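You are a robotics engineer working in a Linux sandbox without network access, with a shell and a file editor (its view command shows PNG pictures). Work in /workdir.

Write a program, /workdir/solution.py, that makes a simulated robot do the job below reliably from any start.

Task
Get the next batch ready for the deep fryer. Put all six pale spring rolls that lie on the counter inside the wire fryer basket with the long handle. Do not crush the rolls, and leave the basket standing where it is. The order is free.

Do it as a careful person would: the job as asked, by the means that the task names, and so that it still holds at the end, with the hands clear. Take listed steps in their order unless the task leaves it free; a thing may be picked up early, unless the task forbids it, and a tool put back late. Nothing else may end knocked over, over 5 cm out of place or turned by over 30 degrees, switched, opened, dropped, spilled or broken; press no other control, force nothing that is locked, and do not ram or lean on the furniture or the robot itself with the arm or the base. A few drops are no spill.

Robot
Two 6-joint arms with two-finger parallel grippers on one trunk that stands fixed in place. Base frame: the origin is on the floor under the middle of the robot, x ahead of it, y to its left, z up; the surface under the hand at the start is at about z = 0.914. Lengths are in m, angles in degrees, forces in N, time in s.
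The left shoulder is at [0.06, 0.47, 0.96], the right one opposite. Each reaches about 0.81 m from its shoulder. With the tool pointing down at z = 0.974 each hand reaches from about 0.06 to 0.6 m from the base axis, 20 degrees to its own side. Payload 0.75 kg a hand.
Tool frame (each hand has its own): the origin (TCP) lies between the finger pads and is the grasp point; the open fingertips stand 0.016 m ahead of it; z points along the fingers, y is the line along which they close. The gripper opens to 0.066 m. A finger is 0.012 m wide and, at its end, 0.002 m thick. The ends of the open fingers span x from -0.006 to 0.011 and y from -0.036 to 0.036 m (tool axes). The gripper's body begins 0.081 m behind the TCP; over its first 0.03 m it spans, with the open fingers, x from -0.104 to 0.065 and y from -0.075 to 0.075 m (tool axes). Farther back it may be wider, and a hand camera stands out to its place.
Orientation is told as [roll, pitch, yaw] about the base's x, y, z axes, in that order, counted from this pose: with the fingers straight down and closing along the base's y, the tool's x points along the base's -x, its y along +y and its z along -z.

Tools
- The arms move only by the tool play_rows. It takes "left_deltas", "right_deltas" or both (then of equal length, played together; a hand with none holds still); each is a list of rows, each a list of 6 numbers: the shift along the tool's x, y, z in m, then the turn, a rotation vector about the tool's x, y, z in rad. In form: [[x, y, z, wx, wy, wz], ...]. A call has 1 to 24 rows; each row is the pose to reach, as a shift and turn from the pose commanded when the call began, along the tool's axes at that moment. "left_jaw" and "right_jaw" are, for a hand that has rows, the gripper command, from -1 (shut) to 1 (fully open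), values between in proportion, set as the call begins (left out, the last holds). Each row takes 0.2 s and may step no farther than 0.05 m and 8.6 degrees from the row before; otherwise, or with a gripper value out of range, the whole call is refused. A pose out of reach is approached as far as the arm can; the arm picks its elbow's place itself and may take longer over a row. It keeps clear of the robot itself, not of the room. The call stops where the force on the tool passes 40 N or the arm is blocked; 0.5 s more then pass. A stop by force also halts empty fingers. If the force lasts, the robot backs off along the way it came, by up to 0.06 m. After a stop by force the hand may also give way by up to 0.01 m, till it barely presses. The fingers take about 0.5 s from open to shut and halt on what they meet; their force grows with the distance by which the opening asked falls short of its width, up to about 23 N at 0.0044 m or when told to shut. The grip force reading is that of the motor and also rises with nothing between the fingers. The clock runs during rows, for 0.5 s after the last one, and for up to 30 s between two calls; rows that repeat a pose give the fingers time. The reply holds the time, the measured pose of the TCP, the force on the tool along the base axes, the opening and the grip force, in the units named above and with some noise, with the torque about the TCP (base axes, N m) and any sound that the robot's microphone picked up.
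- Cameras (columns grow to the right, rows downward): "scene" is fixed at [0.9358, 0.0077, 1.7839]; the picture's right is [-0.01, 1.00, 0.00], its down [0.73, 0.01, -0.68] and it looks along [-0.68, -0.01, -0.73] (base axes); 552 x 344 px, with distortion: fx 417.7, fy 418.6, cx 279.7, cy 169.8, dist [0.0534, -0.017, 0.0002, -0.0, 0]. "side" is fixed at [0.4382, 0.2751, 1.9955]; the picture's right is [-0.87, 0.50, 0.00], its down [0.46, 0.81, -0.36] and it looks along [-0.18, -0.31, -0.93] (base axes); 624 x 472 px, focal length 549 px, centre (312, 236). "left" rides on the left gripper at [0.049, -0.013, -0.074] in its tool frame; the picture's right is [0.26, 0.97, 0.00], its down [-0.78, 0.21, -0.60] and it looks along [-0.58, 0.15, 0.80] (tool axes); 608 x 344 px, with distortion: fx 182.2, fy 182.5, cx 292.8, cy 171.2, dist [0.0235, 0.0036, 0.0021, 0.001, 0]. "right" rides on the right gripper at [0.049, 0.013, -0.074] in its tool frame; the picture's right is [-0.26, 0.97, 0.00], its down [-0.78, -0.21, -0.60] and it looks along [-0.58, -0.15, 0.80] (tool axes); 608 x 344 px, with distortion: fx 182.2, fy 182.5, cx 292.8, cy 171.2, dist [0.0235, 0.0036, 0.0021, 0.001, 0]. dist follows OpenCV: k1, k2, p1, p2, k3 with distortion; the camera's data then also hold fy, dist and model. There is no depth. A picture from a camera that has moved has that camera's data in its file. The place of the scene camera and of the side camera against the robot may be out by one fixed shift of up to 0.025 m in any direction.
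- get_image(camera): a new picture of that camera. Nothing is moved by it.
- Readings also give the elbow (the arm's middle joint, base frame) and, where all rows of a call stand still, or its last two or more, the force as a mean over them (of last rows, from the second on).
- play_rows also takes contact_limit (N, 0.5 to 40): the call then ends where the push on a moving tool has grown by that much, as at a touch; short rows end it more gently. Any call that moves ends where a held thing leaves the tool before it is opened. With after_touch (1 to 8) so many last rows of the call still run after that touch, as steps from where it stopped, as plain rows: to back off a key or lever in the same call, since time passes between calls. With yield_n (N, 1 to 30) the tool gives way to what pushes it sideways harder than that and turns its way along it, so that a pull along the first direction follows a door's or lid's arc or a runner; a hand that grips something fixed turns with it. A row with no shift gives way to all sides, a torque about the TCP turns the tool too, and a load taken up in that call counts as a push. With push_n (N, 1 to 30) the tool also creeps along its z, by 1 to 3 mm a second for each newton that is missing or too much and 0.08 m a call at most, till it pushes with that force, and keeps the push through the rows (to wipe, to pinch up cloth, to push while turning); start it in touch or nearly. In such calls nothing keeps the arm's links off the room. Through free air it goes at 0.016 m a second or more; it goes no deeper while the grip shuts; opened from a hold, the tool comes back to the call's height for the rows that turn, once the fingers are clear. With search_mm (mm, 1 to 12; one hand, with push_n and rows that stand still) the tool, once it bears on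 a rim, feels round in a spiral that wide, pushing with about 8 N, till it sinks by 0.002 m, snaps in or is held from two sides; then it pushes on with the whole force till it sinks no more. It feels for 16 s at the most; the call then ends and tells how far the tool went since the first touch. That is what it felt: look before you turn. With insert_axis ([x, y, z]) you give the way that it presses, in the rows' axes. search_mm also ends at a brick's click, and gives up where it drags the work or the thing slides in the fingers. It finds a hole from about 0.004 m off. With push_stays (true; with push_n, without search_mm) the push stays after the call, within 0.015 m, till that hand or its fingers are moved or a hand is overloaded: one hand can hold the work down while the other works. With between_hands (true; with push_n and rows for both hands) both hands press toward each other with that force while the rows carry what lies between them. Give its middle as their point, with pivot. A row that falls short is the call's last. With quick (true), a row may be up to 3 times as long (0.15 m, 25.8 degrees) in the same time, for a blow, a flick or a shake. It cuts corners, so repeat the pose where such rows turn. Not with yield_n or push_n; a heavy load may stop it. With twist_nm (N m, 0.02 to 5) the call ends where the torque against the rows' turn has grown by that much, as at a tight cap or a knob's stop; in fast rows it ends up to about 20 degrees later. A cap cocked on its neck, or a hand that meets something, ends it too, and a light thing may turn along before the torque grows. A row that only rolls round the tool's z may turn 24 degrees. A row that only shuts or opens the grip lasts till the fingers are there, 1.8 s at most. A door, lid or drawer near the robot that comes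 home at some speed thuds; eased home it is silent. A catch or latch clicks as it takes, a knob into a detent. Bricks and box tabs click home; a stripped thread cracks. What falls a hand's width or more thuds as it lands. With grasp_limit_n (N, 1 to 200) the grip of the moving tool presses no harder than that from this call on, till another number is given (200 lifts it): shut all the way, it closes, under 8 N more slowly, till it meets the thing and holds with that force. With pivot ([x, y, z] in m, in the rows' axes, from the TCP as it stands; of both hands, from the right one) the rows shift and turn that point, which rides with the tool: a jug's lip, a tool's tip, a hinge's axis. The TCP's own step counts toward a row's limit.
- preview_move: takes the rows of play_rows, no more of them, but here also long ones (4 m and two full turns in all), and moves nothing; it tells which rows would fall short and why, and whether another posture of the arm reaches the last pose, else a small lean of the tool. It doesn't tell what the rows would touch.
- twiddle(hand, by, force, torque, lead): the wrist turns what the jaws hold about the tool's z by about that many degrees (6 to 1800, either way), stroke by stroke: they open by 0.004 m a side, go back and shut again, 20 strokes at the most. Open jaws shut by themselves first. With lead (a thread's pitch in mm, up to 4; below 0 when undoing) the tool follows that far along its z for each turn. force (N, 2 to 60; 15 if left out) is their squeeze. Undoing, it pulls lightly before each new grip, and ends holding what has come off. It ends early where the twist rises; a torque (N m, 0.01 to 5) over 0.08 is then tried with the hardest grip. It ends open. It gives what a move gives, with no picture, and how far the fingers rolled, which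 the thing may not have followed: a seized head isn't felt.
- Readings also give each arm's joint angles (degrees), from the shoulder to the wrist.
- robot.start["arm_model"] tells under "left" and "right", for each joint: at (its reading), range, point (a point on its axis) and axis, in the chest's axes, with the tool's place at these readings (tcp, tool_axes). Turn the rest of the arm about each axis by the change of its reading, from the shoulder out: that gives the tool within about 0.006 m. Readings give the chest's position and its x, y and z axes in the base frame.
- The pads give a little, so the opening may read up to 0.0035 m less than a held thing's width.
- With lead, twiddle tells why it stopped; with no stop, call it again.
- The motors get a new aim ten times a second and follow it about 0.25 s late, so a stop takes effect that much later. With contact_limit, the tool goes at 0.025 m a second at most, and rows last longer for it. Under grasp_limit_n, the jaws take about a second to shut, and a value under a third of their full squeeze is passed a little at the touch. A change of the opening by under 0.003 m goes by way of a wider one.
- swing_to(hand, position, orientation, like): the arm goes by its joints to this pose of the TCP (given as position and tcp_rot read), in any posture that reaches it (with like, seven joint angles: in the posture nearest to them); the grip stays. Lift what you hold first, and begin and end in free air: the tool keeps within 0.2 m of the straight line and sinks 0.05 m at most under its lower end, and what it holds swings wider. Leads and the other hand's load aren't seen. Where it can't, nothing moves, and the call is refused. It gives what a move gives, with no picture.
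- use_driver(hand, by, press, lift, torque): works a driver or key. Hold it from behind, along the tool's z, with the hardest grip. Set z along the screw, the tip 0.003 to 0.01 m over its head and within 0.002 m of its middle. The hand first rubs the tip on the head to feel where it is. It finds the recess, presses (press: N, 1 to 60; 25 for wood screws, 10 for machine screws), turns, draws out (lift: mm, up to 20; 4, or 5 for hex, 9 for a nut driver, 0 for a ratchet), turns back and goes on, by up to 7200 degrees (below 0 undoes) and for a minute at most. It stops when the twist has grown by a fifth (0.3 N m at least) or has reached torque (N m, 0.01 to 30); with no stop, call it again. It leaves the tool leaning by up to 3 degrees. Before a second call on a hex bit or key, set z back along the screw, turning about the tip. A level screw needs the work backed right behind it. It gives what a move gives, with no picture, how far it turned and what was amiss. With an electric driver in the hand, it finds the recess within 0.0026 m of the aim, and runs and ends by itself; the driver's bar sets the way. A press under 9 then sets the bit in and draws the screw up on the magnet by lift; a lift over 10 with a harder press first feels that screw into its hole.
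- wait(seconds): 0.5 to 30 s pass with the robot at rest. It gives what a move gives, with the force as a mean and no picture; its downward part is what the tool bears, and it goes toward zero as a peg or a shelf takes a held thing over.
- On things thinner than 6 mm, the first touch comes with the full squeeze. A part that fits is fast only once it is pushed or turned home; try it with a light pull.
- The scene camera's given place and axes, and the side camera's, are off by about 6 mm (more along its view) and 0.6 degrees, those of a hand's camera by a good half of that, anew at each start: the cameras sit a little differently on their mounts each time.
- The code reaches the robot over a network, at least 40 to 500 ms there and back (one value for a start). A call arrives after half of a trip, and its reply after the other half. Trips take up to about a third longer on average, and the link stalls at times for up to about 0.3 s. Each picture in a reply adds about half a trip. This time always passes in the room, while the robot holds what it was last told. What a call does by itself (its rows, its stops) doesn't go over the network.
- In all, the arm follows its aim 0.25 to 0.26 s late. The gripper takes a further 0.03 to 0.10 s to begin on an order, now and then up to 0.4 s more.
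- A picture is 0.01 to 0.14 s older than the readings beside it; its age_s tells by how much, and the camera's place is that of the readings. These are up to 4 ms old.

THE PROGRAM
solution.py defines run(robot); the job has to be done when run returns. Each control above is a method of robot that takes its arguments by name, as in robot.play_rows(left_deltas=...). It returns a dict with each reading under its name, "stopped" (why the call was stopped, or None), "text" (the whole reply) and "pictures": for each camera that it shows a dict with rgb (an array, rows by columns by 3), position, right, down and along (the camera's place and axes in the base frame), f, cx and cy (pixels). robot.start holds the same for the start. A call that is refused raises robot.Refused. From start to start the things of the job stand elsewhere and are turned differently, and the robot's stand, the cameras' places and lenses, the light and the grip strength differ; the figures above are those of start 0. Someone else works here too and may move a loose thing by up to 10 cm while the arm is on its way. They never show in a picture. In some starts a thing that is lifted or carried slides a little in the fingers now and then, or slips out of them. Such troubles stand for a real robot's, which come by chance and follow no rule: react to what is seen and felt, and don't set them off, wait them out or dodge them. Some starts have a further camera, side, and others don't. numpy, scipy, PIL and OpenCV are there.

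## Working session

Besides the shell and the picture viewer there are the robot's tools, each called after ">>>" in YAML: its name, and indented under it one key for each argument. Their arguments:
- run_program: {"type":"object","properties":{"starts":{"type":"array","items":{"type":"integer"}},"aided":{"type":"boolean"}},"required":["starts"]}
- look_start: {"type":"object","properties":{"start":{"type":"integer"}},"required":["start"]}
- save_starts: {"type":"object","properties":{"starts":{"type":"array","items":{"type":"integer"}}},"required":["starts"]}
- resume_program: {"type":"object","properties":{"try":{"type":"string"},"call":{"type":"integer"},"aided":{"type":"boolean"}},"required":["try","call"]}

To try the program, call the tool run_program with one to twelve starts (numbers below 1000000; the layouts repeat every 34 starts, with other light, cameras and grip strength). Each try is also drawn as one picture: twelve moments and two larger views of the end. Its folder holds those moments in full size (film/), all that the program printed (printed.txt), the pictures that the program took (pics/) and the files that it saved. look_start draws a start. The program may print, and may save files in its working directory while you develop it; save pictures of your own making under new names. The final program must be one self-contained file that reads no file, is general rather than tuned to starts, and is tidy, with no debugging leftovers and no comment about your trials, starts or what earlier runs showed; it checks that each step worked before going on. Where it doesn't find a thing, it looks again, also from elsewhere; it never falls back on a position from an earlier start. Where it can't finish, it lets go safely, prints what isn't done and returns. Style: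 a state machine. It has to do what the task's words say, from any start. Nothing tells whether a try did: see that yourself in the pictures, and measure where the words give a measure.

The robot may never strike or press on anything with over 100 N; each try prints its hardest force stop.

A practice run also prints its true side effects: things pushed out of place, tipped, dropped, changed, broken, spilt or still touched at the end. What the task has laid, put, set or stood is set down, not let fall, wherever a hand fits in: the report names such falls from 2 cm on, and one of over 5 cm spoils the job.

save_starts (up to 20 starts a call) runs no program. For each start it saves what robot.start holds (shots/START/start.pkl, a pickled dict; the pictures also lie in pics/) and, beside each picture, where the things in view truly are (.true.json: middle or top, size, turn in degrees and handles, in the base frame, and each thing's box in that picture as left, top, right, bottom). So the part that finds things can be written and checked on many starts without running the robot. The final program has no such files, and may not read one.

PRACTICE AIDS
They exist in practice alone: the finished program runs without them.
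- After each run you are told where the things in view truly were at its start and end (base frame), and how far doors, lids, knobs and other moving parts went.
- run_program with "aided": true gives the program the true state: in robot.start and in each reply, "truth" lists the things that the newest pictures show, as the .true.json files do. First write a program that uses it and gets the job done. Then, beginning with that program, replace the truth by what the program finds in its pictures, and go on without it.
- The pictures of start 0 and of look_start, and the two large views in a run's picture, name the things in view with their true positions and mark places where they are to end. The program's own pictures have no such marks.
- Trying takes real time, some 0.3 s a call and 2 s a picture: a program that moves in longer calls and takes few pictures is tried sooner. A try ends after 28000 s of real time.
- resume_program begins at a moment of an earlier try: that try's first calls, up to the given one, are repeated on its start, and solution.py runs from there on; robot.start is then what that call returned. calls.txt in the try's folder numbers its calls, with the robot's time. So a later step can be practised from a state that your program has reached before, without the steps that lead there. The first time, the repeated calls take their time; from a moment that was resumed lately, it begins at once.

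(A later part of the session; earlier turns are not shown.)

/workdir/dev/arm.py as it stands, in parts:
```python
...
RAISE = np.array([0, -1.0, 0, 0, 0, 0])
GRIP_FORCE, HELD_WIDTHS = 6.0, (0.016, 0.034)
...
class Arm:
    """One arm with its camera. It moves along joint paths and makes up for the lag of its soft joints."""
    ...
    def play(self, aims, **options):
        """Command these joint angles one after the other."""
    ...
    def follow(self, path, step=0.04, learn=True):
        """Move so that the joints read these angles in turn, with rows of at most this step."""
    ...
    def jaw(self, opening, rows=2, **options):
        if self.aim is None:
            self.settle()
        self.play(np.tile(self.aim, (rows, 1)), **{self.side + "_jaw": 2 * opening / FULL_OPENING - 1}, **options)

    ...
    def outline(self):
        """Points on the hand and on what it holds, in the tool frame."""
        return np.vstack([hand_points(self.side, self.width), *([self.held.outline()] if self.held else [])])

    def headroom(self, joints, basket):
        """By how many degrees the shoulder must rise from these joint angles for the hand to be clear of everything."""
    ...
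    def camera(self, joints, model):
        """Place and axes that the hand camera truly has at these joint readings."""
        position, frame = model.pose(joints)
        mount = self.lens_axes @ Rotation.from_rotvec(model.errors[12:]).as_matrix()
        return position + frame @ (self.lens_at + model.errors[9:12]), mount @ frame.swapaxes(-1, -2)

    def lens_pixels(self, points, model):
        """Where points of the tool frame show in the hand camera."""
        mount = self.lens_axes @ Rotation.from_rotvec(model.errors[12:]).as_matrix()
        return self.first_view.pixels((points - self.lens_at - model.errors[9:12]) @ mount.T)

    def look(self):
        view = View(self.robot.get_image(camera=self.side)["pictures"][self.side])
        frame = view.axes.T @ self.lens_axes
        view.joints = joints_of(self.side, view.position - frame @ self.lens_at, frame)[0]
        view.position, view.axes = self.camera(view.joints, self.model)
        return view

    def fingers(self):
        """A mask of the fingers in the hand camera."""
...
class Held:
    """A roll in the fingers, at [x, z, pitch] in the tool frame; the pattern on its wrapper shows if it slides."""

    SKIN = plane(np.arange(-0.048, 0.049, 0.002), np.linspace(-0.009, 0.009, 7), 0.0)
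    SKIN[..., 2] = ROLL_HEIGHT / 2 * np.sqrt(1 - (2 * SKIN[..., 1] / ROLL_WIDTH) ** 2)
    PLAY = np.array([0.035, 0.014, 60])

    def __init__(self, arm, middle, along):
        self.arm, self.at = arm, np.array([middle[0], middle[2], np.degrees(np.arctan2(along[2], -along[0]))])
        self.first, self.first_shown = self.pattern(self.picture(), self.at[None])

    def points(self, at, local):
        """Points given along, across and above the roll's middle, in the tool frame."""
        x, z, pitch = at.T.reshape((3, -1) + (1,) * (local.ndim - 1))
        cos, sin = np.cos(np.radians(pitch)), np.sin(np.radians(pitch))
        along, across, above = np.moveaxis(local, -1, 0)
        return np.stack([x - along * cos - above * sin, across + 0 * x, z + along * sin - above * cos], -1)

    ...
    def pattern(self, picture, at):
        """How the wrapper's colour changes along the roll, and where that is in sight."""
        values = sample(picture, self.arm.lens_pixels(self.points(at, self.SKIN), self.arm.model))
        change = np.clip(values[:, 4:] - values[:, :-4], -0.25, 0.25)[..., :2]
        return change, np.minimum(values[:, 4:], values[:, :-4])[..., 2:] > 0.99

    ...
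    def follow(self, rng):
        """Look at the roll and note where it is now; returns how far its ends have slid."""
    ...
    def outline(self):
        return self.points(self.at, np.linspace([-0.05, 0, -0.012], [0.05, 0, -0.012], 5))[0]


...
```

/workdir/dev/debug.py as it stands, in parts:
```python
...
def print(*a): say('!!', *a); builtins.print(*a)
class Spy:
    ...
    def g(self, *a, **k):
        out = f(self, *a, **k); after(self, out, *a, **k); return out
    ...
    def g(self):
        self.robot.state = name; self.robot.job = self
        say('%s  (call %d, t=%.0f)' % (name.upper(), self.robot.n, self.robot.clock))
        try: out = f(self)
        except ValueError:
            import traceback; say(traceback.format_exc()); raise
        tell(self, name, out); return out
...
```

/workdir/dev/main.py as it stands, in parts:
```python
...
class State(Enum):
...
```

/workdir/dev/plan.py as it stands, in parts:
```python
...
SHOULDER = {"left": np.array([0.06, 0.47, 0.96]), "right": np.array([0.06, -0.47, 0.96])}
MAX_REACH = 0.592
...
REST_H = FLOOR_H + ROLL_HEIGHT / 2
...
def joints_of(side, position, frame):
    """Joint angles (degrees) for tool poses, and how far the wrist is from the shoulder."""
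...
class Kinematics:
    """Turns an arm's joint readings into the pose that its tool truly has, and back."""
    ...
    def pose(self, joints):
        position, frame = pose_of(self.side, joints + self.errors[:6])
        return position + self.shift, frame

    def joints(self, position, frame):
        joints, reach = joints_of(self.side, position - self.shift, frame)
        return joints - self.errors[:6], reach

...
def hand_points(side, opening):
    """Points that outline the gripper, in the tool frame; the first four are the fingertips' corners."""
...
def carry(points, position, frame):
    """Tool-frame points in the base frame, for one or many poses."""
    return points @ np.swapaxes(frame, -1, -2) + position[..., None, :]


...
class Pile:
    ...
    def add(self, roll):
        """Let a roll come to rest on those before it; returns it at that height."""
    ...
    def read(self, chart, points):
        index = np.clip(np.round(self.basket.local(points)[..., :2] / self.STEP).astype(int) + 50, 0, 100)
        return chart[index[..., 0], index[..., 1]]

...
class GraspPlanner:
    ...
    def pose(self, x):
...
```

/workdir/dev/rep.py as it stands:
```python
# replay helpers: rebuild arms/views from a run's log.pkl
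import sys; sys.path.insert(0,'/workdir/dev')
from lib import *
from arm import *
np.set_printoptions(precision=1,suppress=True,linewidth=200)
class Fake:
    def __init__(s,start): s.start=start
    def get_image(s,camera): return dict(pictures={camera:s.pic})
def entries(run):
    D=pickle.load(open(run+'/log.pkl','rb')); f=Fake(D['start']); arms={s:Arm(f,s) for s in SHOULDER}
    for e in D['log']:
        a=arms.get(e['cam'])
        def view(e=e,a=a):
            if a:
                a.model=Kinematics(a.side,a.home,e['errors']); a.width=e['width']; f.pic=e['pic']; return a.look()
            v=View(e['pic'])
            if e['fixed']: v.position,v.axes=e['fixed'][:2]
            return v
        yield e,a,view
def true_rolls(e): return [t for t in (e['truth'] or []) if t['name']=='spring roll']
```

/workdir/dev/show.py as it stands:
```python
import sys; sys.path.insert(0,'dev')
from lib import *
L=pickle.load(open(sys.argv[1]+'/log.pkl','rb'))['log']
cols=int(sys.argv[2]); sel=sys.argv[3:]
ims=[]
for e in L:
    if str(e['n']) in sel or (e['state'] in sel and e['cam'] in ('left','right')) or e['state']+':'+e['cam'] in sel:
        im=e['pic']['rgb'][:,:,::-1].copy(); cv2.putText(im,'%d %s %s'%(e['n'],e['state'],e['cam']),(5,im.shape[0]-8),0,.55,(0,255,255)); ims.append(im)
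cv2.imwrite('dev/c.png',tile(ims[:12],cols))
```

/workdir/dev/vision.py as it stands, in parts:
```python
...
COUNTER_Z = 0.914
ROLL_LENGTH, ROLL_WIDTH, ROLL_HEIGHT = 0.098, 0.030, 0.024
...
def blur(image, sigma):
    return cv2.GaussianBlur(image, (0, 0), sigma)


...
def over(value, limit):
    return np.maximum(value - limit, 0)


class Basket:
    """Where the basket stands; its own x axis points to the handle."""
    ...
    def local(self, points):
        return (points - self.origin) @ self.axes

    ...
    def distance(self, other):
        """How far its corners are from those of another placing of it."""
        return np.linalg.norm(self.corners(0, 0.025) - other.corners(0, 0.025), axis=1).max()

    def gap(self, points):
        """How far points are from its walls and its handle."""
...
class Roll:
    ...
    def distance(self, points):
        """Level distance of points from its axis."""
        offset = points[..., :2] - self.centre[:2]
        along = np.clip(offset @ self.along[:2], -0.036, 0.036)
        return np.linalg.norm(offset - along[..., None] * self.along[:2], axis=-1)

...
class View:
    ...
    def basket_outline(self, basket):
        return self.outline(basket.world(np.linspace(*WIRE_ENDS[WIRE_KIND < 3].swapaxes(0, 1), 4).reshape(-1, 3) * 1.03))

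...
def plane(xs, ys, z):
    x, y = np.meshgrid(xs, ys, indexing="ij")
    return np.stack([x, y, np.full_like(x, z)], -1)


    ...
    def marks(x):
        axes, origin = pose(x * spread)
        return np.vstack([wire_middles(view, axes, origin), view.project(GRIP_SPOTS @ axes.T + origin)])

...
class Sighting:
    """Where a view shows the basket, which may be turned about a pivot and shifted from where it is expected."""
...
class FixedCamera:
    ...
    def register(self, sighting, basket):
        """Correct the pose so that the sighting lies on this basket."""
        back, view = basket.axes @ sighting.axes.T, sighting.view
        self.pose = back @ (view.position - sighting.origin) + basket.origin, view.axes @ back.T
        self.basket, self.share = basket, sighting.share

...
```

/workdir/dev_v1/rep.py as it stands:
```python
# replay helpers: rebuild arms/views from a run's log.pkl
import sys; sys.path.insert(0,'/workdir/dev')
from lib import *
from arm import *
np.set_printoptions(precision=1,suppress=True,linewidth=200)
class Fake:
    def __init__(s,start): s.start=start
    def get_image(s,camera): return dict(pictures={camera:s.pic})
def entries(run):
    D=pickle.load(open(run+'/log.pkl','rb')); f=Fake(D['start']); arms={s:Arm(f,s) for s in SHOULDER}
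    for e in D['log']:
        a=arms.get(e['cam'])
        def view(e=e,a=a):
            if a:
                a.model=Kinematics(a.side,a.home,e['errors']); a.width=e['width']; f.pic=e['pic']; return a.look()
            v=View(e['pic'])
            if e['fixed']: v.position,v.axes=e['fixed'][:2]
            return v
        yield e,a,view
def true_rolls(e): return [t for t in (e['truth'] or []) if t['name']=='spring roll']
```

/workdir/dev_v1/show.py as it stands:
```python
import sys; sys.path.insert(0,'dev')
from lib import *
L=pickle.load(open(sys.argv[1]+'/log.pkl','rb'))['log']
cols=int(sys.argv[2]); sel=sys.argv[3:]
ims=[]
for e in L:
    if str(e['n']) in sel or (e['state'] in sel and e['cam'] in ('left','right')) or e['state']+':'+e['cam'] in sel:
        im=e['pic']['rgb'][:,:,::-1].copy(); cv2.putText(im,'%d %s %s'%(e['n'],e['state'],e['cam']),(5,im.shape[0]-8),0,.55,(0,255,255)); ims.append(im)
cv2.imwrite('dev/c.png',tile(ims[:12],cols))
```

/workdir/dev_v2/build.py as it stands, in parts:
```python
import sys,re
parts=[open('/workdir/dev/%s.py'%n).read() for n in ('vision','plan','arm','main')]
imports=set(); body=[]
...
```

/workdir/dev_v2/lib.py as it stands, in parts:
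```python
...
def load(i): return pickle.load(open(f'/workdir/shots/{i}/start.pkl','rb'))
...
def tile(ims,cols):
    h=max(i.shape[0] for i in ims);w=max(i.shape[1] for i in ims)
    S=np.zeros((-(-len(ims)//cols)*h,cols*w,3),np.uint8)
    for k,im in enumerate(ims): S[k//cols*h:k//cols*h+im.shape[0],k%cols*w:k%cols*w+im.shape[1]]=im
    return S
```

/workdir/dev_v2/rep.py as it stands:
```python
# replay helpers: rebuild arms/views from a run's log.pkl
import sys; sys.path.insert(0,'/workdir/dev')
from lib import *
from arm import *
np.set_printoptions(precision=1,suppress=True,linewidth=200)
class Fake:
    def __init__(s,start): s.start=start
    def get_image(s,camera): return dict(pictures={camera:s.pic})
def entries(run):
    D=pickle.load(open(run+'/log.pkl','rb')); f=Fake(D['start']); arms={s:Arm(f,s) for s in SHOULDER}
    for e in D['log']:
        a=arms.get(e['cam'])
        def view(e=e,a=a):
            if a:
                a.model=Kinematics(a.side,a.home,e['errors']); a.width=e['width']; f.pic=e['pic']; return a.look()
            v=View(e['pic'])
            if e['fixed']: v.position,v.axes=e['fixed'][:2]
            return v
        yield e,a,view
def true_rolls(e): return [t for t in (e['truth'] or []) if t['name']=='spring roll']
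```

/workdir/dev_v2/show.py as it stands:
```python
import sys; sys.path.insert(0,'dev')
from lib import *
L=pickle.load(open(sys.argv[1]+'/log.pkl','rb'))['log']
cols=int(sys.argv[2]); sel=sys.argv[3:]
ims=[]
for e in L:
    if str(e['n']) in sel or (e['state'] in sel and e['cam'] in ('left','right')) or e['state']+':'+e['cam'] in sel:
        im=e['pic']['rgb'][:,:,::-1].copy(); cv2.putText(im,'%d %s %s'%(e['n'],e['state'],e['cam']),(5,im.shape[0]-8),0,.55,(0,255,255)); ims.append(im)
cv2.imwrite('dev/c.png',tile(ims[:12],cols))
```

```bash
cd /workdir; cat > dev/t_gap.py <<'EOF'
# clearance of the modelled hand from the (true) basket at each reading
import sys; sys.path.insert(0,'dev')
from rep import *
run=sys.argv[1]; lo,hi=int(sys.argv[2]),int(sys.argv[3])
D=pickle.load(open('runs/'+run+'/log.pkl','rb')); f=Fake(D['start']); arms={s:Arm(f,s) for s in SHOULDER}
tb=[t for t in D['log'][0]['truth'] if t['name']=='fryer basket'][0]
TB=Basket(*tb['top'][:2],tb['yaw']-90)
for e in D['log']:
    if e['n']<lo:
        if e['cam'] in arms: a=arms[e['cam']]; a.model=Kinematics(a.side,a.home,e['errors'])
        B=e['basket'] and Basket(*e['basket'])
for e in D['log']:
    if lo<=e['n']<=hi and e['cam'] in arms: a=arms[e['cam']]; a.model=Kinematics(a.side,a.home,e['errors'])
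for m in D['moves']:
    if lo<=m['n']<=hi:
        k=m['kw']; s=k.get('hand') or ('left' if 'left_deltas' in k else 'right'); a=arms[s]; a.read(m['reply'])
        hp=hand_points(s,a.width); P=carry(hp,*a.pose()); g=B.gap(P); i=g.argmin(); g2=TB.gap(P)
        print(m['n'],m['state'][:5],'gap %.1f true %.1f'%(g[i]*1e3,g2.min()*1e3),'pt',hp[i]*1e3,'at',B.local(P[i])*1e3,'tcp',B.local(a.pose()[0])*1e3)
EOF
python3 dev/t_gap.py 014_start53 45 58;  python3 dev/t_gap.py 014_start47 70 84; sed -n 20,36p runs/014_start47/trace.txt | cut -c1-200; ls runs/014_start53/film; python3 dev/show.py runs/014_start53 2 47 48 58 59
```

```text
45 grasp gap 159.6 true 157.2 pt [ 28.  75. -72.] at [ -56.7 -248.5  123.4] tcp [ -13.3 -327.6   64.6]
46 carry gap 62.4 true 58.8 pt [ 28.  75. -72.] at [-63.7 -27.2 149.2] tcp [ 29.1  20.9 174.9]
49 set_d gap 28.1 true 29.7 pt [ 65.  13. -80.] at [-12.4 -67.2 129. ] tcp [ 31.   26.6 118.3]
50 set_d gap 20.3 true 22.7 pt [ 65.  13. -80.] at [ -6.9 -63.7  93.5] tcp [36.7 29.6 79.7]
51 set_d gap 19.8 true 22.3 pt [ 65.  13. -80.] at [ -7.5 -64.2  75.7] tcp [35.7 28.6 57.8]
52 set_d gap 16.8 true 15.8 pt [-100.   23.  -93.] at [-55.2  77.8 122.5] tcp [35.3 27.7 30.4]
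53 set_d gap 19.0 true 19.2 pt [ 65.  13. -80.] at [ -5.7 -65.   55.5] tcp [36.3 27.5 33.6]
54 set_d gap 17.5 true 20.0 pt [ 65.  13. -80.] at [ -6.5 -66.5  80.1] tcp [36.2 26.3 61.4]
55 set_d gap 55.7 true 51.9 pt [  8.  -23.9  16. ] at [ 59.8  18.7 174.8] tcp [ 30.3  21.1 171.5]
56 set_d gap 50.3 true 46.8 pt [  8. -36.  16.] at [ 68.   17.2 182.4] tcp [ 29.7  21.7 171.1]
57 inspe gap 108.7 true 108.6 pt [ 8. 36. 16.] at [-76.5 -92.  216.6] tcp [-58.3 -92.9 252.4]
70 grasp gap 135.6 true 134.3 pt [-100.  -23.  -93.] at [-172.1 -174.9  193.7] tcp [-202.5 -238.7   74.7]
71 carry gap 55.9 true 58.2 pt [ 28.  75. -72.] at [-76.8 -16.2 152.2] tcp [ 26.7  11.2 163.5]
74 set_d gap 24.6 true 24.1 pt [ 65.  13. -80.] at [-30.2 -68.2 125.2] tcp [ 30.6  15.  111.5]
75 set_d gap 17.8 true 17.1 pt [ 65.  13. -80.] at [-28.  -66.2  99. ] tcp [31.5 16.8 80.1]
76 set_d gap 17.7 true 16.9 pt [ 65.  13. -80.] at [-26.6 -66.3  76.1] tcp [33.3 15.6 53.8]
77 set_d gap 19.6 true 18.9 pt [ 65.  13. -80.] at [-26.3 -64.4  53.9] tcp [32.4 17.1 27.4]
78 set_d gap 18.9 true 18.1 pt [ 65.  13. -80.] at [-24.1 -65.1  56.2] tcp [35.  16.3 30.2]
79 set_d gap 19.9 true 19.2 pt [ 65.  13. -80.] at [-26.5 -64.1  75.3] tcp [33.  18.  52.8]
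80 set_d gap 48.1 true 50.7 pt [ 28.  75. -72.] at [-77.6 -14.8 142.8] tcp [ 26.   12.9 151.3]
81 set_d gap 47.8 true 46.0 pt [ 28.  75. -72.] at [-77.5 -15.1 142.3] tcp [ 26.1  12.7 151. ]
82 inspe gap 125.6 true 124.3 pt [ 8. 36. 16.] at [-162.   -88.7  223.5] tcp [-131.1  -84.5  248.8]
    place [ 66.1  10.8  90.  -10.5 -40.2   3.   18.5   0. ] cost,gap,fall,strain [10.1 17.9 11.4  0. ]
SET_DOWN  (call 46, t=103)
      follow 50 err mm [-0.1 -1.4 -3.3] F 32
INSPECT  (call 54, t=116)
    laid 5/0 true inside 1
CHOOSE  (call 56, t=118)
    waiting 419,-217,111(0.99) 425,269,91(0.95) 624,239,170(0.98) 309,-208,85(0.99) 465,167,172(0.96)
    plan right [ 308.9 -208.1] [ 37.2  10.9  80.   -6.5 -34.8   6.8  18.2  -6.5] cost 18
APPROACH  (call 58, t=118)
    sight 60 [ 312.1 -211.6] 85 score 1.00 al 2 ac 2 z 0 yaw 0 tilt 0
    way [ 0.   0.  62.   0.  18.2 -6.5] cost,gap [ 3.  92.1]
GRASP  (call 61, t=123)
    sight 64 [ 312.4 -211.8] 85 score 1.00 al 3 ac 3 z 0 yaw -0 tilt 0
      follow 66 err mm [-0.5 -0.7  0.5] F 14
      close 68 -> 0.0328 0.1 N
CARRY  (call 70, t=139)
    held 72 [ 7.5  4.1 18.5] slid 0.0 match 0.48>0.60 w 0.0254 true [5.5 1.4 2.5]
00_0s.png
01_23s.png
02_51s.png
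03_77s.png
04_95s.png
05_124s.png
06_156s.png
07_190s.png
08_239s.png
09_291s.png
10_345s.png
11_398s.png
```

View /workdir/dev/c.png

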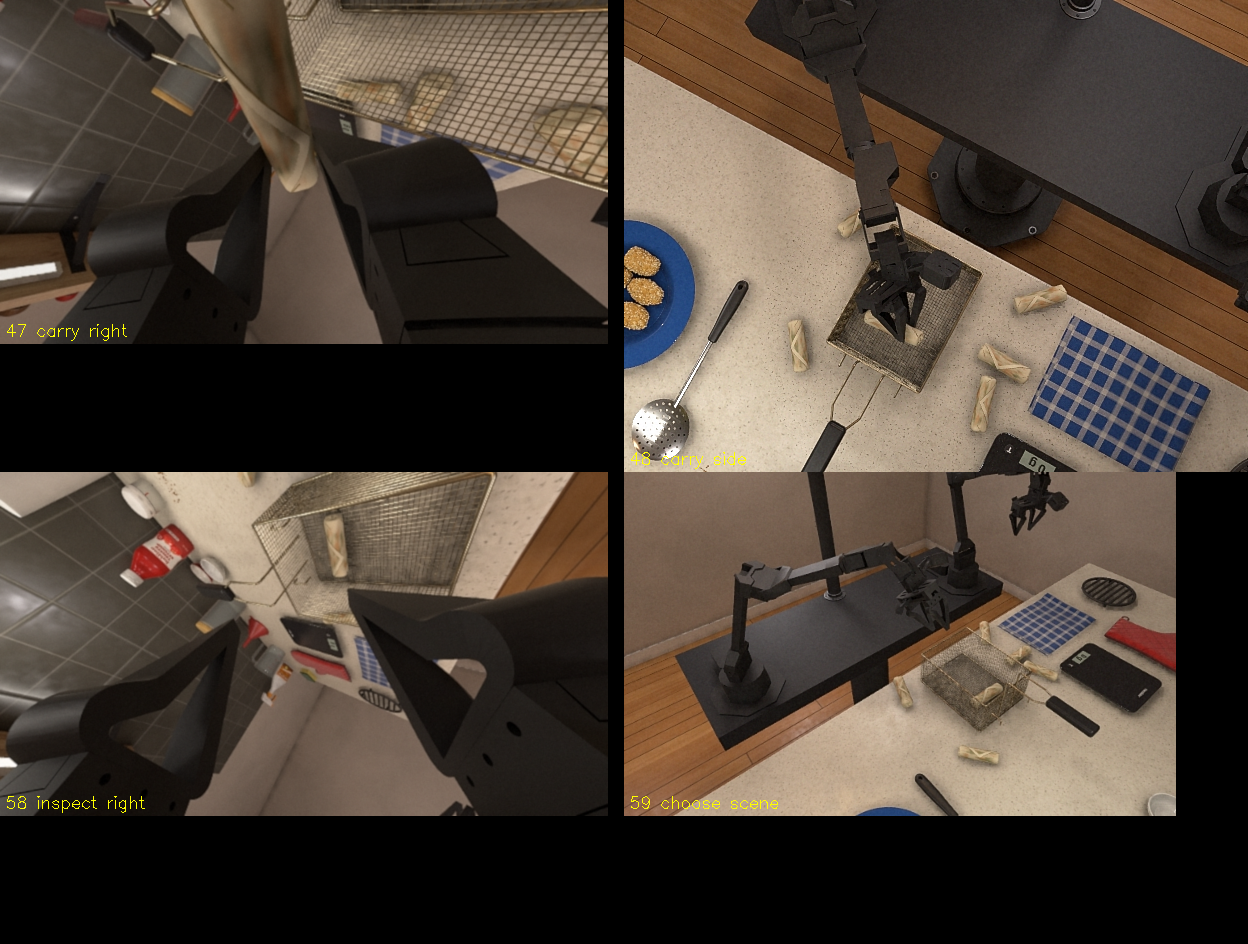

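```bash
cd /workdir; grep -h "held" runs/013*/trace.txt runs/014*/trace.txt | cut -c1-120; cat dev/t_held2.py; python3 dev/show.py runs/014_start67 2 99 100 101 102 103 104
```

```text
    held 49 [-1.3  7.4 40.4] slid 6.4 match 0.35 w 0.0217 true [-1.6 -1.3 16.4]
    held 51 [-0.8  7.5 41.2] slid 1.2 match 0.44 w 0.0217 true [-2.1 -1.9 16.6]
    held 76 [ 0.5 15.1 30.4] slid 0.2 match 0.37 w 0.0241 true [-0.8  2.1 20.4]
    held 102 [ 1.4  9.7 50.2] slid 0.0 match 0.08 w 0.0220 true [-2.2  2.2 16.8]
    held 129 [ 6.   5.1 -2.3] slid 0.1 match 0.64 w 0.0217 true [10.6 -3.9  8.5]
    held 156 [  0.    8.  -15.3] slid 0.6 match 0.73 w 0.0249 true [ 1.6 -2.5  8.8]
    held 180 [27.6 -4.9 28. ] slid 17.7 match 0.40 w 0.0252 true [23.3 -4.5 -8.6]
    held 182 [23.9 -7.  36.4] slid 11.1 match 0.54 w 0.0252 true [23.1 -5.  -8.8]
    held 184 [23.3 -7.2 37.1] slid 1.1 match 0.65 w 0.0252 true [22.8 -5.3 -8.8]
    held 210 [  4.3   5.8 -11.4] slid 0.1 match 0.61 w 0.0241 true [ 3.8 -3.9  7.9]
    held 238 [-1.3  6.3  7.5] slid 6.4 match 0.56 w 0.0223 true [0.6 3.5 9.9]
    held 240 [ 0.9  6.6 12. ] slid 5.5 match 0.65 w 0.0223 true [ 0.1  3.6 10.1]
    held 47 [18.7  0.2 14.4] slid 0.0 match 0.54>0.61 w 0.0246 true [21.   1.6  3.8]
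    held 74 [15.7 -2.8 35.4] slid 0.0 match 0.34>0.44 w 0.0231 true [16.2  2.1 -0.8]
    held 102 [18.7  5.  -0.4] slid 0.0 match 0.76>0.78 w 0.0233 true [20.3  1.1  4.6]
    held 131 [ 25.7  23.5 -38. ] slid 24.8 match 0.38>0.66 w 0.0255 true [23.9  2.3 19.1]
    held 133 [ 25.7  23.5 -38. ] slid 0.0 match 0.71>0.71 w 0.0255 true [24.2  2.9 19. ]
    held 160 [11.1  2.6 14.5] slid 0.0 match 0.54>0.55 w 0.0235 true [12.9 -1.5  2.1]
    held 186 [-7.   6.8 10.4] slid 0.0 match 0.71>0.73 w 0.0262 true [-10.2  -1.5   5.8]
    held 45 [19.7  1.3 18.5] slid 0.0 match 0.57>0.58 w 0.0230 true [17.2  2.5 -1.3]
    held 72 [ 7.5  4.1 18.5] slid 0.0 match 0.48>0.60 w 0.0254 true [5.5 1.4 2.5]
    held 100 [16.7  1.3 18.6] slid 0.0 match 0.51>0.56 w 0.0242 true [18.   1.1 -1.4]
    held 127 [21.3 -2.2 25. ] slid 0.0 match 0.27>0.39 w 0.0230 true [22.4 -4.1 -4.5]
    held 155 [  5.5   9.8 -15.1] slid 0.0 match 0.89>0.89 w 0.0254 true [4.6 2.6 7.1]
    held 182 [17.   5.3 -2. ] slid 0.0 match 0.39>0.41 w 0.0250 true [18.7 -2.9  2.1]
    held 47 [23.  -0.4 19.5] slid 0.0 match 0.52>0.63 w 0.0238 true [25.4  3.4 -2. ]
    held 73 [ 1.5  7.4 48.9] slid 0.0 match 0.00>0.24 w 0.0218 true [6.4 1.4 9.7]
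    held 101 [-5.7 18.4 50.5] slid 0.0 match -0.04>0.03 w 0.0252 true [-6.8  0.3 19.8]
    held 128 [18.1 -2.6 32.5] slid 0.0 match 0.55>0.57 w 0.0221 true [16.  -2.5 -1.9]
    held 154 [27.3 -1.6 16.7] slid 0.0 match 0.56>0.62 w 0.0262 true [25.7 -3.8 -1.8]
    held 180 [21.1 -0.2 16.5] slid 0.0 match 0.66>0.72 w 0.0262 true [22.4 -3.5  0.9]
    held 51 [ 4.   6.2 -0.1] slid 0.0 match 0.73>0.74 w 0.0222 true [7.9 0.5 5.5]
    held 75 [-6.1 17.3 40.3] slid 0.0 match 0.10>0.33 w 0.0243 true [-11.2   0.9  16.7]
    held 102 [-0.6 22.6 43.8] slid 14.8 match 0.06>0.36 w 0.0227 true [-11.4  -0.7  20.7]
    held 104 [ 5.5 22.2 36.7] slid 10.4 match 0.10>0.44 w 0.0227 true [-11.5  -1.2  20.7]
    held 106 [ 5.5 22.2 36.7] slid 0.0 match 0.35>0.35 w 0.0227 true [-12.1  -1.5  21.2]
    held 132 [ 4.5  6.7 20.7] slid 0.0 match 0.35>0.44 w 0.0232 true [ 4.8 -1.9  7.8]
    held 159 [13.1  8.2 -0.1] slid 0.0 match 0.57>0.57 w 0.0251 true [12.5 -0.9  8.2]
    held 187 [10.8 -0.7 42.9] slid 0.0 match 0.26>0.29 w 0.0226 true [6.6 0.9 1.3]
    held 215 [26.9  3.1 -0.2] slid 0.0 match 0.59>0.61 w 0.0259 true [26.8 -0.9  3.4]
from rep import *
rng=np.random.default_rng(0)
for run in sys.argv[1:]:
    h=None; E=list(entries('runs/'+run))
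    for k,(e,a,view) in enumerate(E):
        if a and e['held'] is not None and e['state'] in('carry','lay_aside'):
            if h is None or E[k-1][0]['state']=='grasp':
                e0,a0,v0=E[k-1]; v0(); at=e['held']; h=Held(a0,[at[0],0,at[1]],[-np.cos(np.radians(at[2])),0,np.sin(np.radians(at[2]))]); at0=h.at.copy()
                view(); s=h.follow(rng); print(e['n'],'%.0f %.2f>%.2f %.0f'%(at[2],*h.match,s*1e3),end=' | ')
    print()
```

View /workdir/dev/c.png

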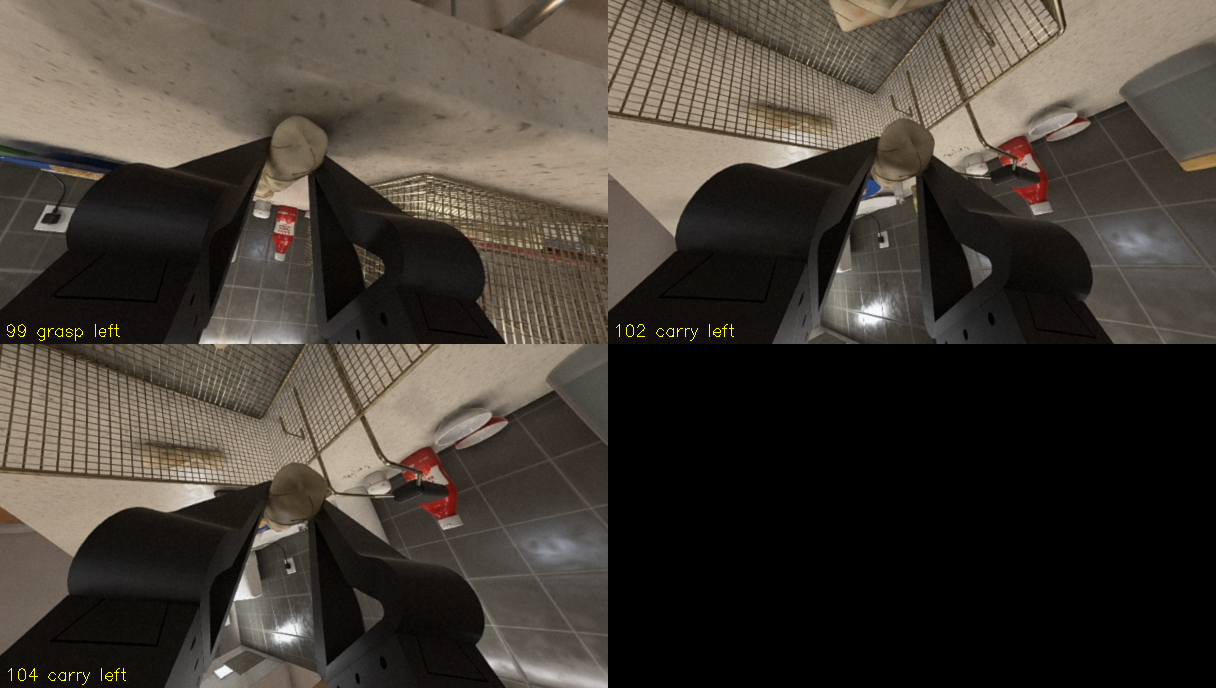

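```bash
cd /workdir; cp -r dev dev_v3; python3 dev/t_held2.py 013_start59 014_start43 014_start47 014_start53 014_start67
python3 - <<'EOF'
import re
p='/workdir/dev/arm.py'; s=open(p).read()
old='''    SKIN = plane(np.arange(-0.048, 0.049, 0.002), np.linspace(-0.009, 0.009, 7), 0.0)
    SKIN[..., 2] = ROLL_HEIGHT / 2 * np.sqrt(1 - (2 * SKIN[..., 1] / ROLL_WIDTH) ** 2)
'''
new='''    # Points that run up the roll's near end and along its upper side.
    SKIN = plane(np.arange(-0.068, 0.049, 0.002), np.linspace(-0.009, 0.009, 7), 0.0)
    SKIN[..., 2] = ROLL_HEIGHT / 2 * np.sqrt(1 - (2 * SKIN[..., 1] / ROLL_WIDTH) ** 2)
    SKIN[..., 2] *= 1 - over(-SKIN[..., 0], 0.048) / 0.012
    SKIN[..., 0] = np.maximum(SKIN[..., 0], -0.048)
'''
assert old in s; open(p,'w').write(s.replace(old,new))
EOF
echo; python3 dev/t_held2.py 013_start59 014_start43 014_start47 014_start53 014_start67
```

```text
49 45 0.26>0.35 0 | 76 30 0.37>0.37 0 | 102 50 -0.09>0.08 0 | 129 -2 0.64>0.64 0 | 156 -15 0.72>0.73 0 | 180 40 0.28>0.40 0 | 210 -11 0.61>0.61 0 | 238 13 0.54>0.56 0 | 
47 14 0.54>0.61 0 | 74 35 0.34>0.44 0 | 102 -0 0.76>0.78 0 | 131 -20 0.38>0.66 25 | 160 15 0.54>0.55 0 | 186 10 0.71>0.73 0 | 
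45 18 0.57>0.58 0 | 72 18 0.48>0.60 0 | 100 19 0.51>0.56 0 | 127 25 0.27>0.39 0 | 155 -15 0.89>0.89 0 | 182 -2 0.39>0.41 0 | 
47 20 0.52>0.63 0 | 73 49 0.00>0.24 0 | 101 51 -0.04>0.03 0 | 128 33 0.55>0.57 0 | 154 17 0.56>0.62 0 | 180 16 0.66>0.72 0 | 
51 -0 0.73>0.74 0 | 75 40 0.10>0.33 0 | 102 40 0.06>0.36 15 | 132 21 0.35>0.44 0 | 159 -0 0.57>0.57 0 | 187 43 0.26>0.29 0 | 215 -0 0.59>0.61 0 | 

49 45 0.35>0.43 0 | 76 30 0.33>0.33 0 | 102 50 -0.03>0.18 0 | 129 -2 0.65>0.65 0 | 156 -15 0.68>0.69 0 | 180 40 0.28>0.40 0 | 210 -11 0.64>0.64 0 | 238 13 0.52>0.56 0 | 
47 14 0.54>0.61 0 | 74 35 0.32>0.44 0 | 102 -0 0.76>0.78 0 | 131 -20 0.38>0.66 25 | 160 15 0.47>0.49 0 | 186 10 0.58>0.59 0 | 
45 18 0.57>0.58 0 | 72 18 0.43>0.55 0 | 100 19 0.51>0.56 0 | 127 25 0.27>0.39 0 | 155 -15 0.86>0.86 0 | 182 -2 0.39>0.41 0 | 
47 20 0.52>0.63 0 | 73 49 0.04>0.28 0 | 101 51 -0.00>0.06 0 | 128 33 0.50>0.51 0 | 154 17 0.56>0.62 0 | 180 16 0.66>0.72 0 | 
51 -0 0.69>0.70 0 | 75 40 0.15>0.31 0 | 102 40 0.08>0.43 15 | 132 21 0.28>0.34 0 | 159 -0 0.55>0.55 0 | 187 43 0.42>0.44 0 | 215 -0 0.59>0.61 0 | 
```

```bash
cd /workdir; cat > dev/t_held3.py <<'EOF'
from rep import *
import itertools
rng=np.random.default_rng(0)
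pairs=[]
for run in '013_start59 014_start43 014_start47 014_start53 014_start67'.split():
    E=list(entries('runs/'+run))
    for k,(e,a,view) in enumerate(E):
        if a and e['held'] is not None and e['state'] in('carry','lay_aside') and E[k-1][0]['state']=='grasp':
            v0=E[k-1][2](); f0=a.fingers(); v1=view(); pairs.append((run[-2:],e['n'],a,a.model,v0,f0,v1,a.fingers(),e['held']))
tiles=[]
for run,n,a,model,v0,f0,v1,f1,at in pairs:
    a.model=model; h=Held.__new__(Held); h.arm=a; h.at=at
    uv=a.lens_pixels(h.points(at[None],Held.SKIN),model)[0].reshape(-1,2)
    row=[]
    for v,f in((v0,f0),(v1,f1)):
        im=np.clip(np.dstack([v.light*.5+.7-v.yellow,v.light*.5+.7,v.light*.5+.7+.5*(v is v0)*v.pastry])*255,0,255).astype(np.uint8)
        im[f>0]//=2
        if v is v0:
            for p in uv[::3].astype(int):
                if 0<=p[1]<344 and 0<=p[0]<608: im[p[1],p[0]]=(255,0,0)
        row.append(im[:230,210:370])
    im=np.ascontiguousarray(np.hstack(row)); cv2.putText(im,'%s %d %.0f'%(run,n,at[2]),(3,220),0,.5,(0,255,255)); 
    if at[2]>24: tiles.append(im)
cv2.imwrite('dev/c.png',tile(tiles,4))
EOF
python3 dev/t_held3.py
```

```text
(no output)
```

View /workdir/dev/c.png

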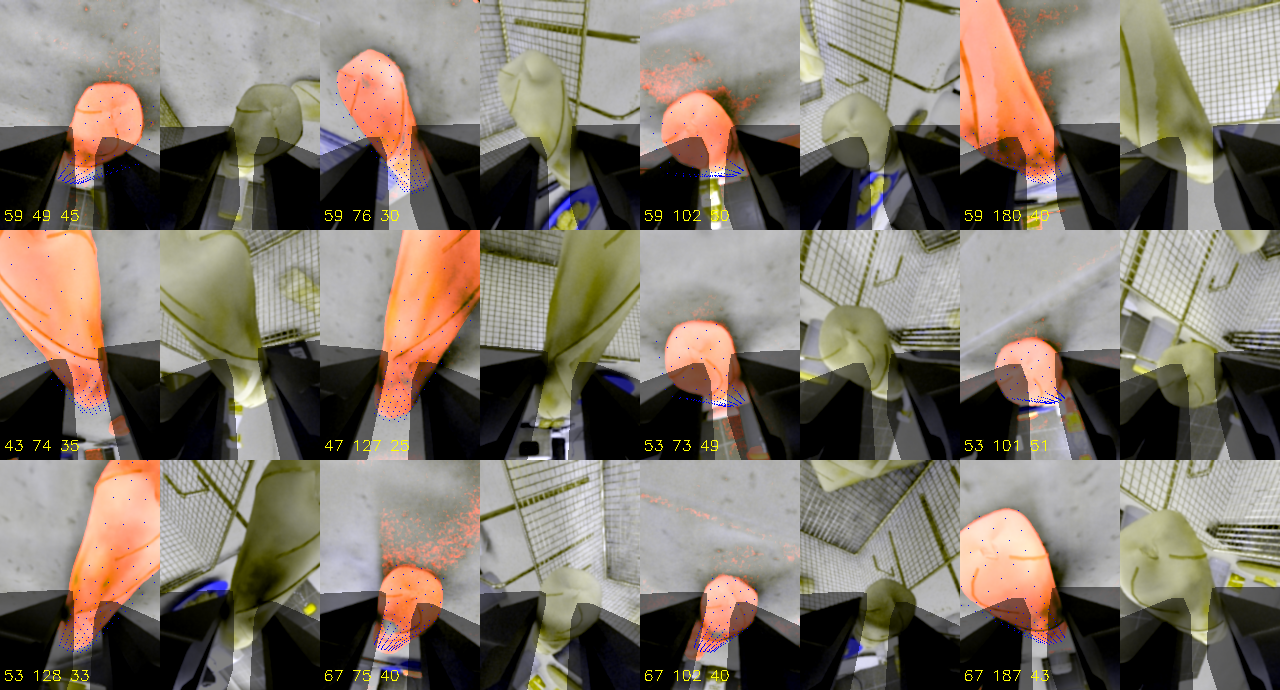

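```bash
cd /workdir; cat > dev/t_held4.py <<'EOF'
from rep import *
rng=np.random.default_rng(0)
pairs=[]
for run in '013_start59 014_start43 014_start47 014_start53 014_start67'.split():
    E=list(entries('runs/'+run))
    for k,(e,a,view) in enumerate(E):
        if a and e['held'] is not None and e['state'] in('carry','lay_aside') and E[k-1][0]['state']=='grasp':
            v0=E[k-1][2](); f0=a.fingers(); v1=view(); pairs.append((run[-2:],e['n'],a,a.model,v0,f0,v1,a.fingers(),e['held']))
class H(Held):
    def __init__(h,a,at,v0,f0,mode):
        h.arm=a; h.at=at.copy(); h.mode=mode; h.v,h.f=v0,np.maximum(f0,1-cv2.erode((blur(v0.pastry,1.5)>.5).astype(np.float32),np.ones((5,5))))
        h.first,h.first_shown=h.pattern(h.picture(),h.at[None])
    def picture(h):
        v=h.v
        if h.mode[0]=='old': return np.dstack([blur(v.light,1.5),2*blur(v.yellow,1.5),1-h.f])
        k=cv2.getStructuringElement(cv2.MORPH_ELLIPSE,(h.mode[1],)*2)
        seam=np.clip(cv2.morphologyEx(v.light-h.mode[3]*v.yellow,cv2.MORPH_BLACKHAT,k),0,.3)
        return np.dstack([3*blur(seam,h.mode[2]),h.mode[4]*blur(v.yellow,1.5),1-h.f])
for mode in (('old',),('seam',11,2,1,0),('seam',11,2,1,2),('seam',15,2.5,1,1),('seam',11,2,0,1)):
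    out=[]
    for run,n,a,model,v0,f0,v1,f1,at in pairs:
        a.model=model; h=H(a,at,v0,f0,mode); h.v,h.f=v1,f1; s=h.follow(rng); out.append('%.0f>%.0f%s'%(h.match[0]*100,h.match[1]*100,'(%s/%d:%.0f)'%(run,n,s*1e3) if s else ''))
    print(mode,' '.join(out),flush=True)
EOF
time python3 dev/t_held4.py
```

```text
('old',) 51>56 39>39 13>25 73>73 79>79 24>46(59/180:4) 63>63 63>69 69>78 44>59 79>79 36>67(43/131:25) 55>56 58>61 68>68 48>58 59>60 46>47 87>87 46>49 55>67 0>26 6>9 55>55 59>60 77>79 64>65 36>38 25>48(67/102:15) 52>52 47>47 36>36 54>55
('seam', 11, 2, 1, 0) 19>26 63>64 8>10 70>71 76>76 25>40 75>76 69>75 65>81(43/47:2) 41>67(43/74:3) 63>66 22>55(43/131:19) 68>69 73>73 46>49 46>61(47/72:2) 38>40 58>65 73>73 61>65 44>66(53/47:2) 3>15 17>25 49>51 52>56 61>65 61>61 40>41 41>48 63>64 74>75 48>48 49>49
('seam', 11, 2, 1, 2) 43>47 74>74 10>11 80>81 85>85 51>65 84>85 78>82 73>88 50>75(43/74:3) 77>78 30>68(43/131:24) 71>72 76>77 73>74 58>71 65>69 73>79 86>86 72>75 57>75(53/47:1) 5>19 17>27 62>64 70>72 74>79 70>70 43>44 39>45 70>70 82>82 59>59 73>73
('seam', 15, 2.5, 1, 1) 28>31 62>62 7>7 70>72 78>78 36>50 81>82 69>75 72>85 46>64(43/74:3) 73>73 21>62(43/131:25) 63>65 72>73 62>62 53>65 48>53 63>71 74>75 57>61 49>69(53/47:2) 7>14 24>27 56>58 64>69 71>76 70>70 20>22 36>45 56>57 71>72 47>47 56>59
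('seam', 11, 2, 0, 1) 23>24 58>59 7>10 58>59 73>74 38>50 67>68 61>69 63>79(43/47:2) 43>67(43/74:3) 62>64 24>63(43/131:23) 68>69 70>71 55>55 47>64(47/72:3) 46>47 56>62 74>74 61>64 49>65(53/47:1) 0>12 9>11 52>55 64>66 68>71 58>58 23>24 27>38 63>63 68>70 47>47 61>62
real	6m48.002s
user	6m11.701s
sys	0m50.088s
```

```bash
cd /workdir; diff dev/arm.py dev_v3/arm.py; diff dev/main.py dev_v3/main.py; diff dev/plan.py dev_v3/plan.py; diff dev/vision.py dev_v3/vision.py; echo checked
```

```text
182,183c182
<     # Points that run up the roll's near end and along its upper side.
<     SKIN = plane(np.arange(-0.068, 0.049, 0.002), np.linspace(-0.009, 0.009, 7), 0.0)
---
>     SKIN = plane(np.arange(-0.048, 0.049, 0.002), np.linspace(-0.009, 0.009, 7), 0.0)
185,186d183
<     SKIN[..., 2] *= 1 - over(-SKIN[..., 0], 0.048) / 0.012
<     SKIN[..., 0] = np.maximum(SKIN[..., 0], -0.048)
checked
```

```bash
cd /workdir; cat > dev/ed.py <<'EOF'
def sub(name, old, new, count=1):
    p='/workdir/dev/%s.py'%name; s=open(p).read()
    assert s.count(old)>=1, (name, old)
    assert count!=1 or s.count(old)==1, ('many', name, old)
    open(p,'w').write(s.replace(old,new))
EOF
python3 - <<'EOF'
import sys; sys.path.insert(0,'/workdir/dev')
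from ed import sub
# held tracker
sub('arm','''        self.first, self.first_shown = self.pattern(self.picture(), self.at[None])
''','''        view = arm.look()
        pastry = cv2.erode((blur(view.pastry, 1.5) > 0.5).astype(np.float32), np.ones((5, 5)))
        self.first, self.first_shown = self.pattern(self.marks(view, pastry), self.at[None])
''')
sub('arm','''    def picture(self):
        view = self.arm.look()
        return np.dstack([blur(view.light, 1.5), 2 * blur(view.yellow, 1.5), 1 - self.arm.fingers()])
''','''    def marks(self, view, usable=1):
        """A picture of the wrapper's seams and colour, which change little with the light, and of what is in sight."""
        disc = cv2.getStructuringElement(cv2.MORPH_ELLIPSE, (11, 11))
        seams = np.clip(cv2.morphologyEx(view.light - view.yellow, cv2.MORPH_BLACKHAT, disc), 0, 0.3)
        return np.dstack([3 * blur(seams, 2), 2 * blur(view.yellow, 1.5), usable * (1 - self.arm.fingers())])
''')
sub('arm','picture, before = self.picture(), self.outline()','picture, before = self.marks(self.arm.look()), self.outline()')
sub('arm','"""How the wrapper\'s colour changes along the roll, and where that is in sight."""','"""How the wrapper\'s marks change along the roll, and where that is in sight."""')
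sub('arm','if -cost > max(0.35, still + 0.15):','if -cost > max(0.4, still + 0.15):')
# closing
sub('arm','''            if self.width > HELD_WIDTHS[1] and self.pose()[0][2] < start[2] + 0.005:
                self.play(np.tile(self.aim + step, (3, 1)))
''','''            if self.width > ROLL_WIDTH - 0.003:
                self.play(np.tile(self.aim + step * (self.pose()[0][2] < start[2] + 0.005), (3, 1)))

    def rise(self, degrees, step):
        """Raise the shoulder. The elbow yields a little the same way, so that its friction isn't read as a force."""
        self.follow([self.joints + degrees * RAISE - [0, 0, 0.2, 0, 0, 0]], step, learn=False)
''')
sub('arm','''        self.joints = joints_of(self.side, np.array(reply[self.side + "_position"]), frame)[0]
''','''        self.joints, self.reach = joints_of(self.side, np.array(reply[self.side + "_position"]), frame)
''')
sub('arm','''                self.aim = None
                raise Stopped''','''                self.aim = None
                if self.reach > EASY_REACH:
                    self.model.limit = max(self.model.limit - 0.004, EASY_REACH + 0.005)
                raise Stopped''')
# plan
sub('plan','MAX_REACH = 0.592','EASY_REACH, MAX_REACH = 0.575, 0.592')
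sub('plan','self.side, self.rest, self.errors = side, rest, errors','self.side, self.errors, self.limit = side, errors, MAX_REACH')
sub('plan','return over(reach, MAX_REACH) + over(-reach, -0.25) + 0.001 * angles','return over(reach, self.limit) + 0.025 * over(reach, EASY_REACH) + over(-reach, -0.25) + 0.001 * angles')
sub('plan','points[:, :8]) + 0.003 - points','points[:, :8]) + 0.005 - points')
sub('plan','''        cost += 0.1 * (0.095 - x[:, 0])''','''        cost += 4 * over(centre[:, 2], COUNTER_Z + REST_H + 0.038)
        cost += 0.1 * (0.095 - x[:, 0])''')
sub('plan','0.002 * (pitch / 40) ** 2 + 0.003 * (offset','0.002 * (pitch / 40) ** 2 + 0.0003 * over(pitch, 35) + 0.003 * (offset')
# vision
sub('vision','''    def reader(self, chart):''','''    def vacate(self, roll):
        self.bare[roll.distance(self.cells) < ROLL_WIDTH] = 1

    def reader(self, chart):''')
# main
sub('main','0.05, 0.1, 0.05','0.05, 0.1, 0.03')
sub('main','if state is State.SET_DOWN and self.arm.width > HELD_WIDTHS[0]:','if state is State.SET_DOWN and self.arm.held and self.arm.width > HELD_WIDTHS[0]:')
sub('main','''            camera.register(Sighting(view, basket, basket.origin, 0.6, 0.015, self.rng, 5), basket)
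''','''            camera.register(Sighting(view, basket, basket.origin, 0.6, 0.015, self.rng, 5), basket)
            view.position, view.axes = camera.pose
            self.counter.add(view, view.basket_outline(basket))
''')
sub('main','''if other.distance(roll.centre) > 0.015]
        else:
            arm.jaw(way[2])''','''if other.distance(roll.centre) > 0.015]
            self.counter.vacate(roll)
        else:
            arm.jaw(way[2])''')
sub('main','''        arm.follow([arm.joints + 3 * RAISE], 0.015, learn=False)
        arm.follow([hover], 0.03)
''','''        arm.rise(3, 0.015)
        arm.rise((arm.joints - hover)[1], 0.03)
''')
sub('main','arm.follow([arm.joints + (arm.headroom(arm.joints[None], self.basket)[0] + 1) * RAISE], 0.02)','arm.rise(arm.headroom(arm.joints[None], self.basket)[0] + 1, 0.02)')
EOF
grep -n "\.rest\b" dev/*.py | head; cat dev/t_map.py; (time python3 dev/t_sim.py 19 33 > dev/o1.txt) 2>&1 | grep real & python3 dev/t_sim.py 25 13 > dev/o2.txt; wait; cat dev/o1.txt dev/o2.txt
```

```text
from rep import *
run,upto=sys.argv[1],int(sys.argv[2]); C=Counter(); rng=np.random.default_rng(0); models={}
E=list(entries('runs/'+run)); final={e['cam']:e['errors'] for e,a,v in E if a}; b0=[e['basket'] for e,a,v in E if e['state']=='choose'][0]
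for e,a,view in E:
    if a and e['n']<upto and e['held'] is None:
        e['errors']=final[e['cam']]; v=view(); b=Basket(*b0); C.add(v,np.maximum(v.basket_outline(b),a.fingers())); models[a.side]=a.model
    if e['n']<=upto and e['cam']=='scene': T=true_rolls(e)
rolls=[Roll(t['centre'],t['yaw']) for t in T if not b.inside(np.array(t['centre']))]
S=C.free_spots(rolls,b); im=np.dstack([C.bare*120,C.bare*120,np.maximum(C.cluttered*255,C.bare*120)]).astype(np.uint8)
for x,y,h in S: im[int((x-.1)/.0025),int((y+.7)/.0025)]=(0,255,0)
cv2.imwrite('dev/c.png',cv2.resize(im[:300,60:-60],None,fx=2,fy=2,interpolation=0)); print(len(S))
if len(sys.argv)>3:
    r=min(rolls,key=lambda r:np.linalg.norm(r.centre[:2]-eval(sys.argv[3]))); g,t=('right','left') if r.centre[1]<b.origin[1] else ('left','right')
    for k in range(3):
        c,h,s=relay_spot(GraspPlanner(models[g],r,b,C.crowding([x for x in rolls if x is not r])),models[t],S,rng); print(c,h,s and s.centre*1e3,s and s.heading)
real	0m55.051s
19 r 24(17 g18 f12) | l 31(21 g18 f11) | l 54(53 g12 f23) | l 39(33 g14 f16) | r 67(54 g12 f11) | r 108(94 g10 f24) 25s
33 r-relay 67 [ 415. -100.] | l 33(17 g18 f11) | l 45(18 g18 f9) | r-relay 70 [ 415. -100.] | l 47(20 g18 f6) | l 30(25 g18 f14) | l 43(34 g18 f5) | l 24(20 g18 f12) 29s
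25 r 72(15 g18 f8) | l-relay 79 [430.  95.] | r 40(20 g18 f12) | l-relay 54 [430.  95.] | r 37(18 g18 f11) | r 21(20 g18 f7) | r 45(43 g18 f9) | r 41(40 g18 f13) 28s
13 r 16(12 g20 f11) | r 28(23 g18 f13) | r 32(22 g12 f9) | l 45(44 g16 f6) | l 42(39 g13 f10) | l 91(66 g18 f16) 10s
```

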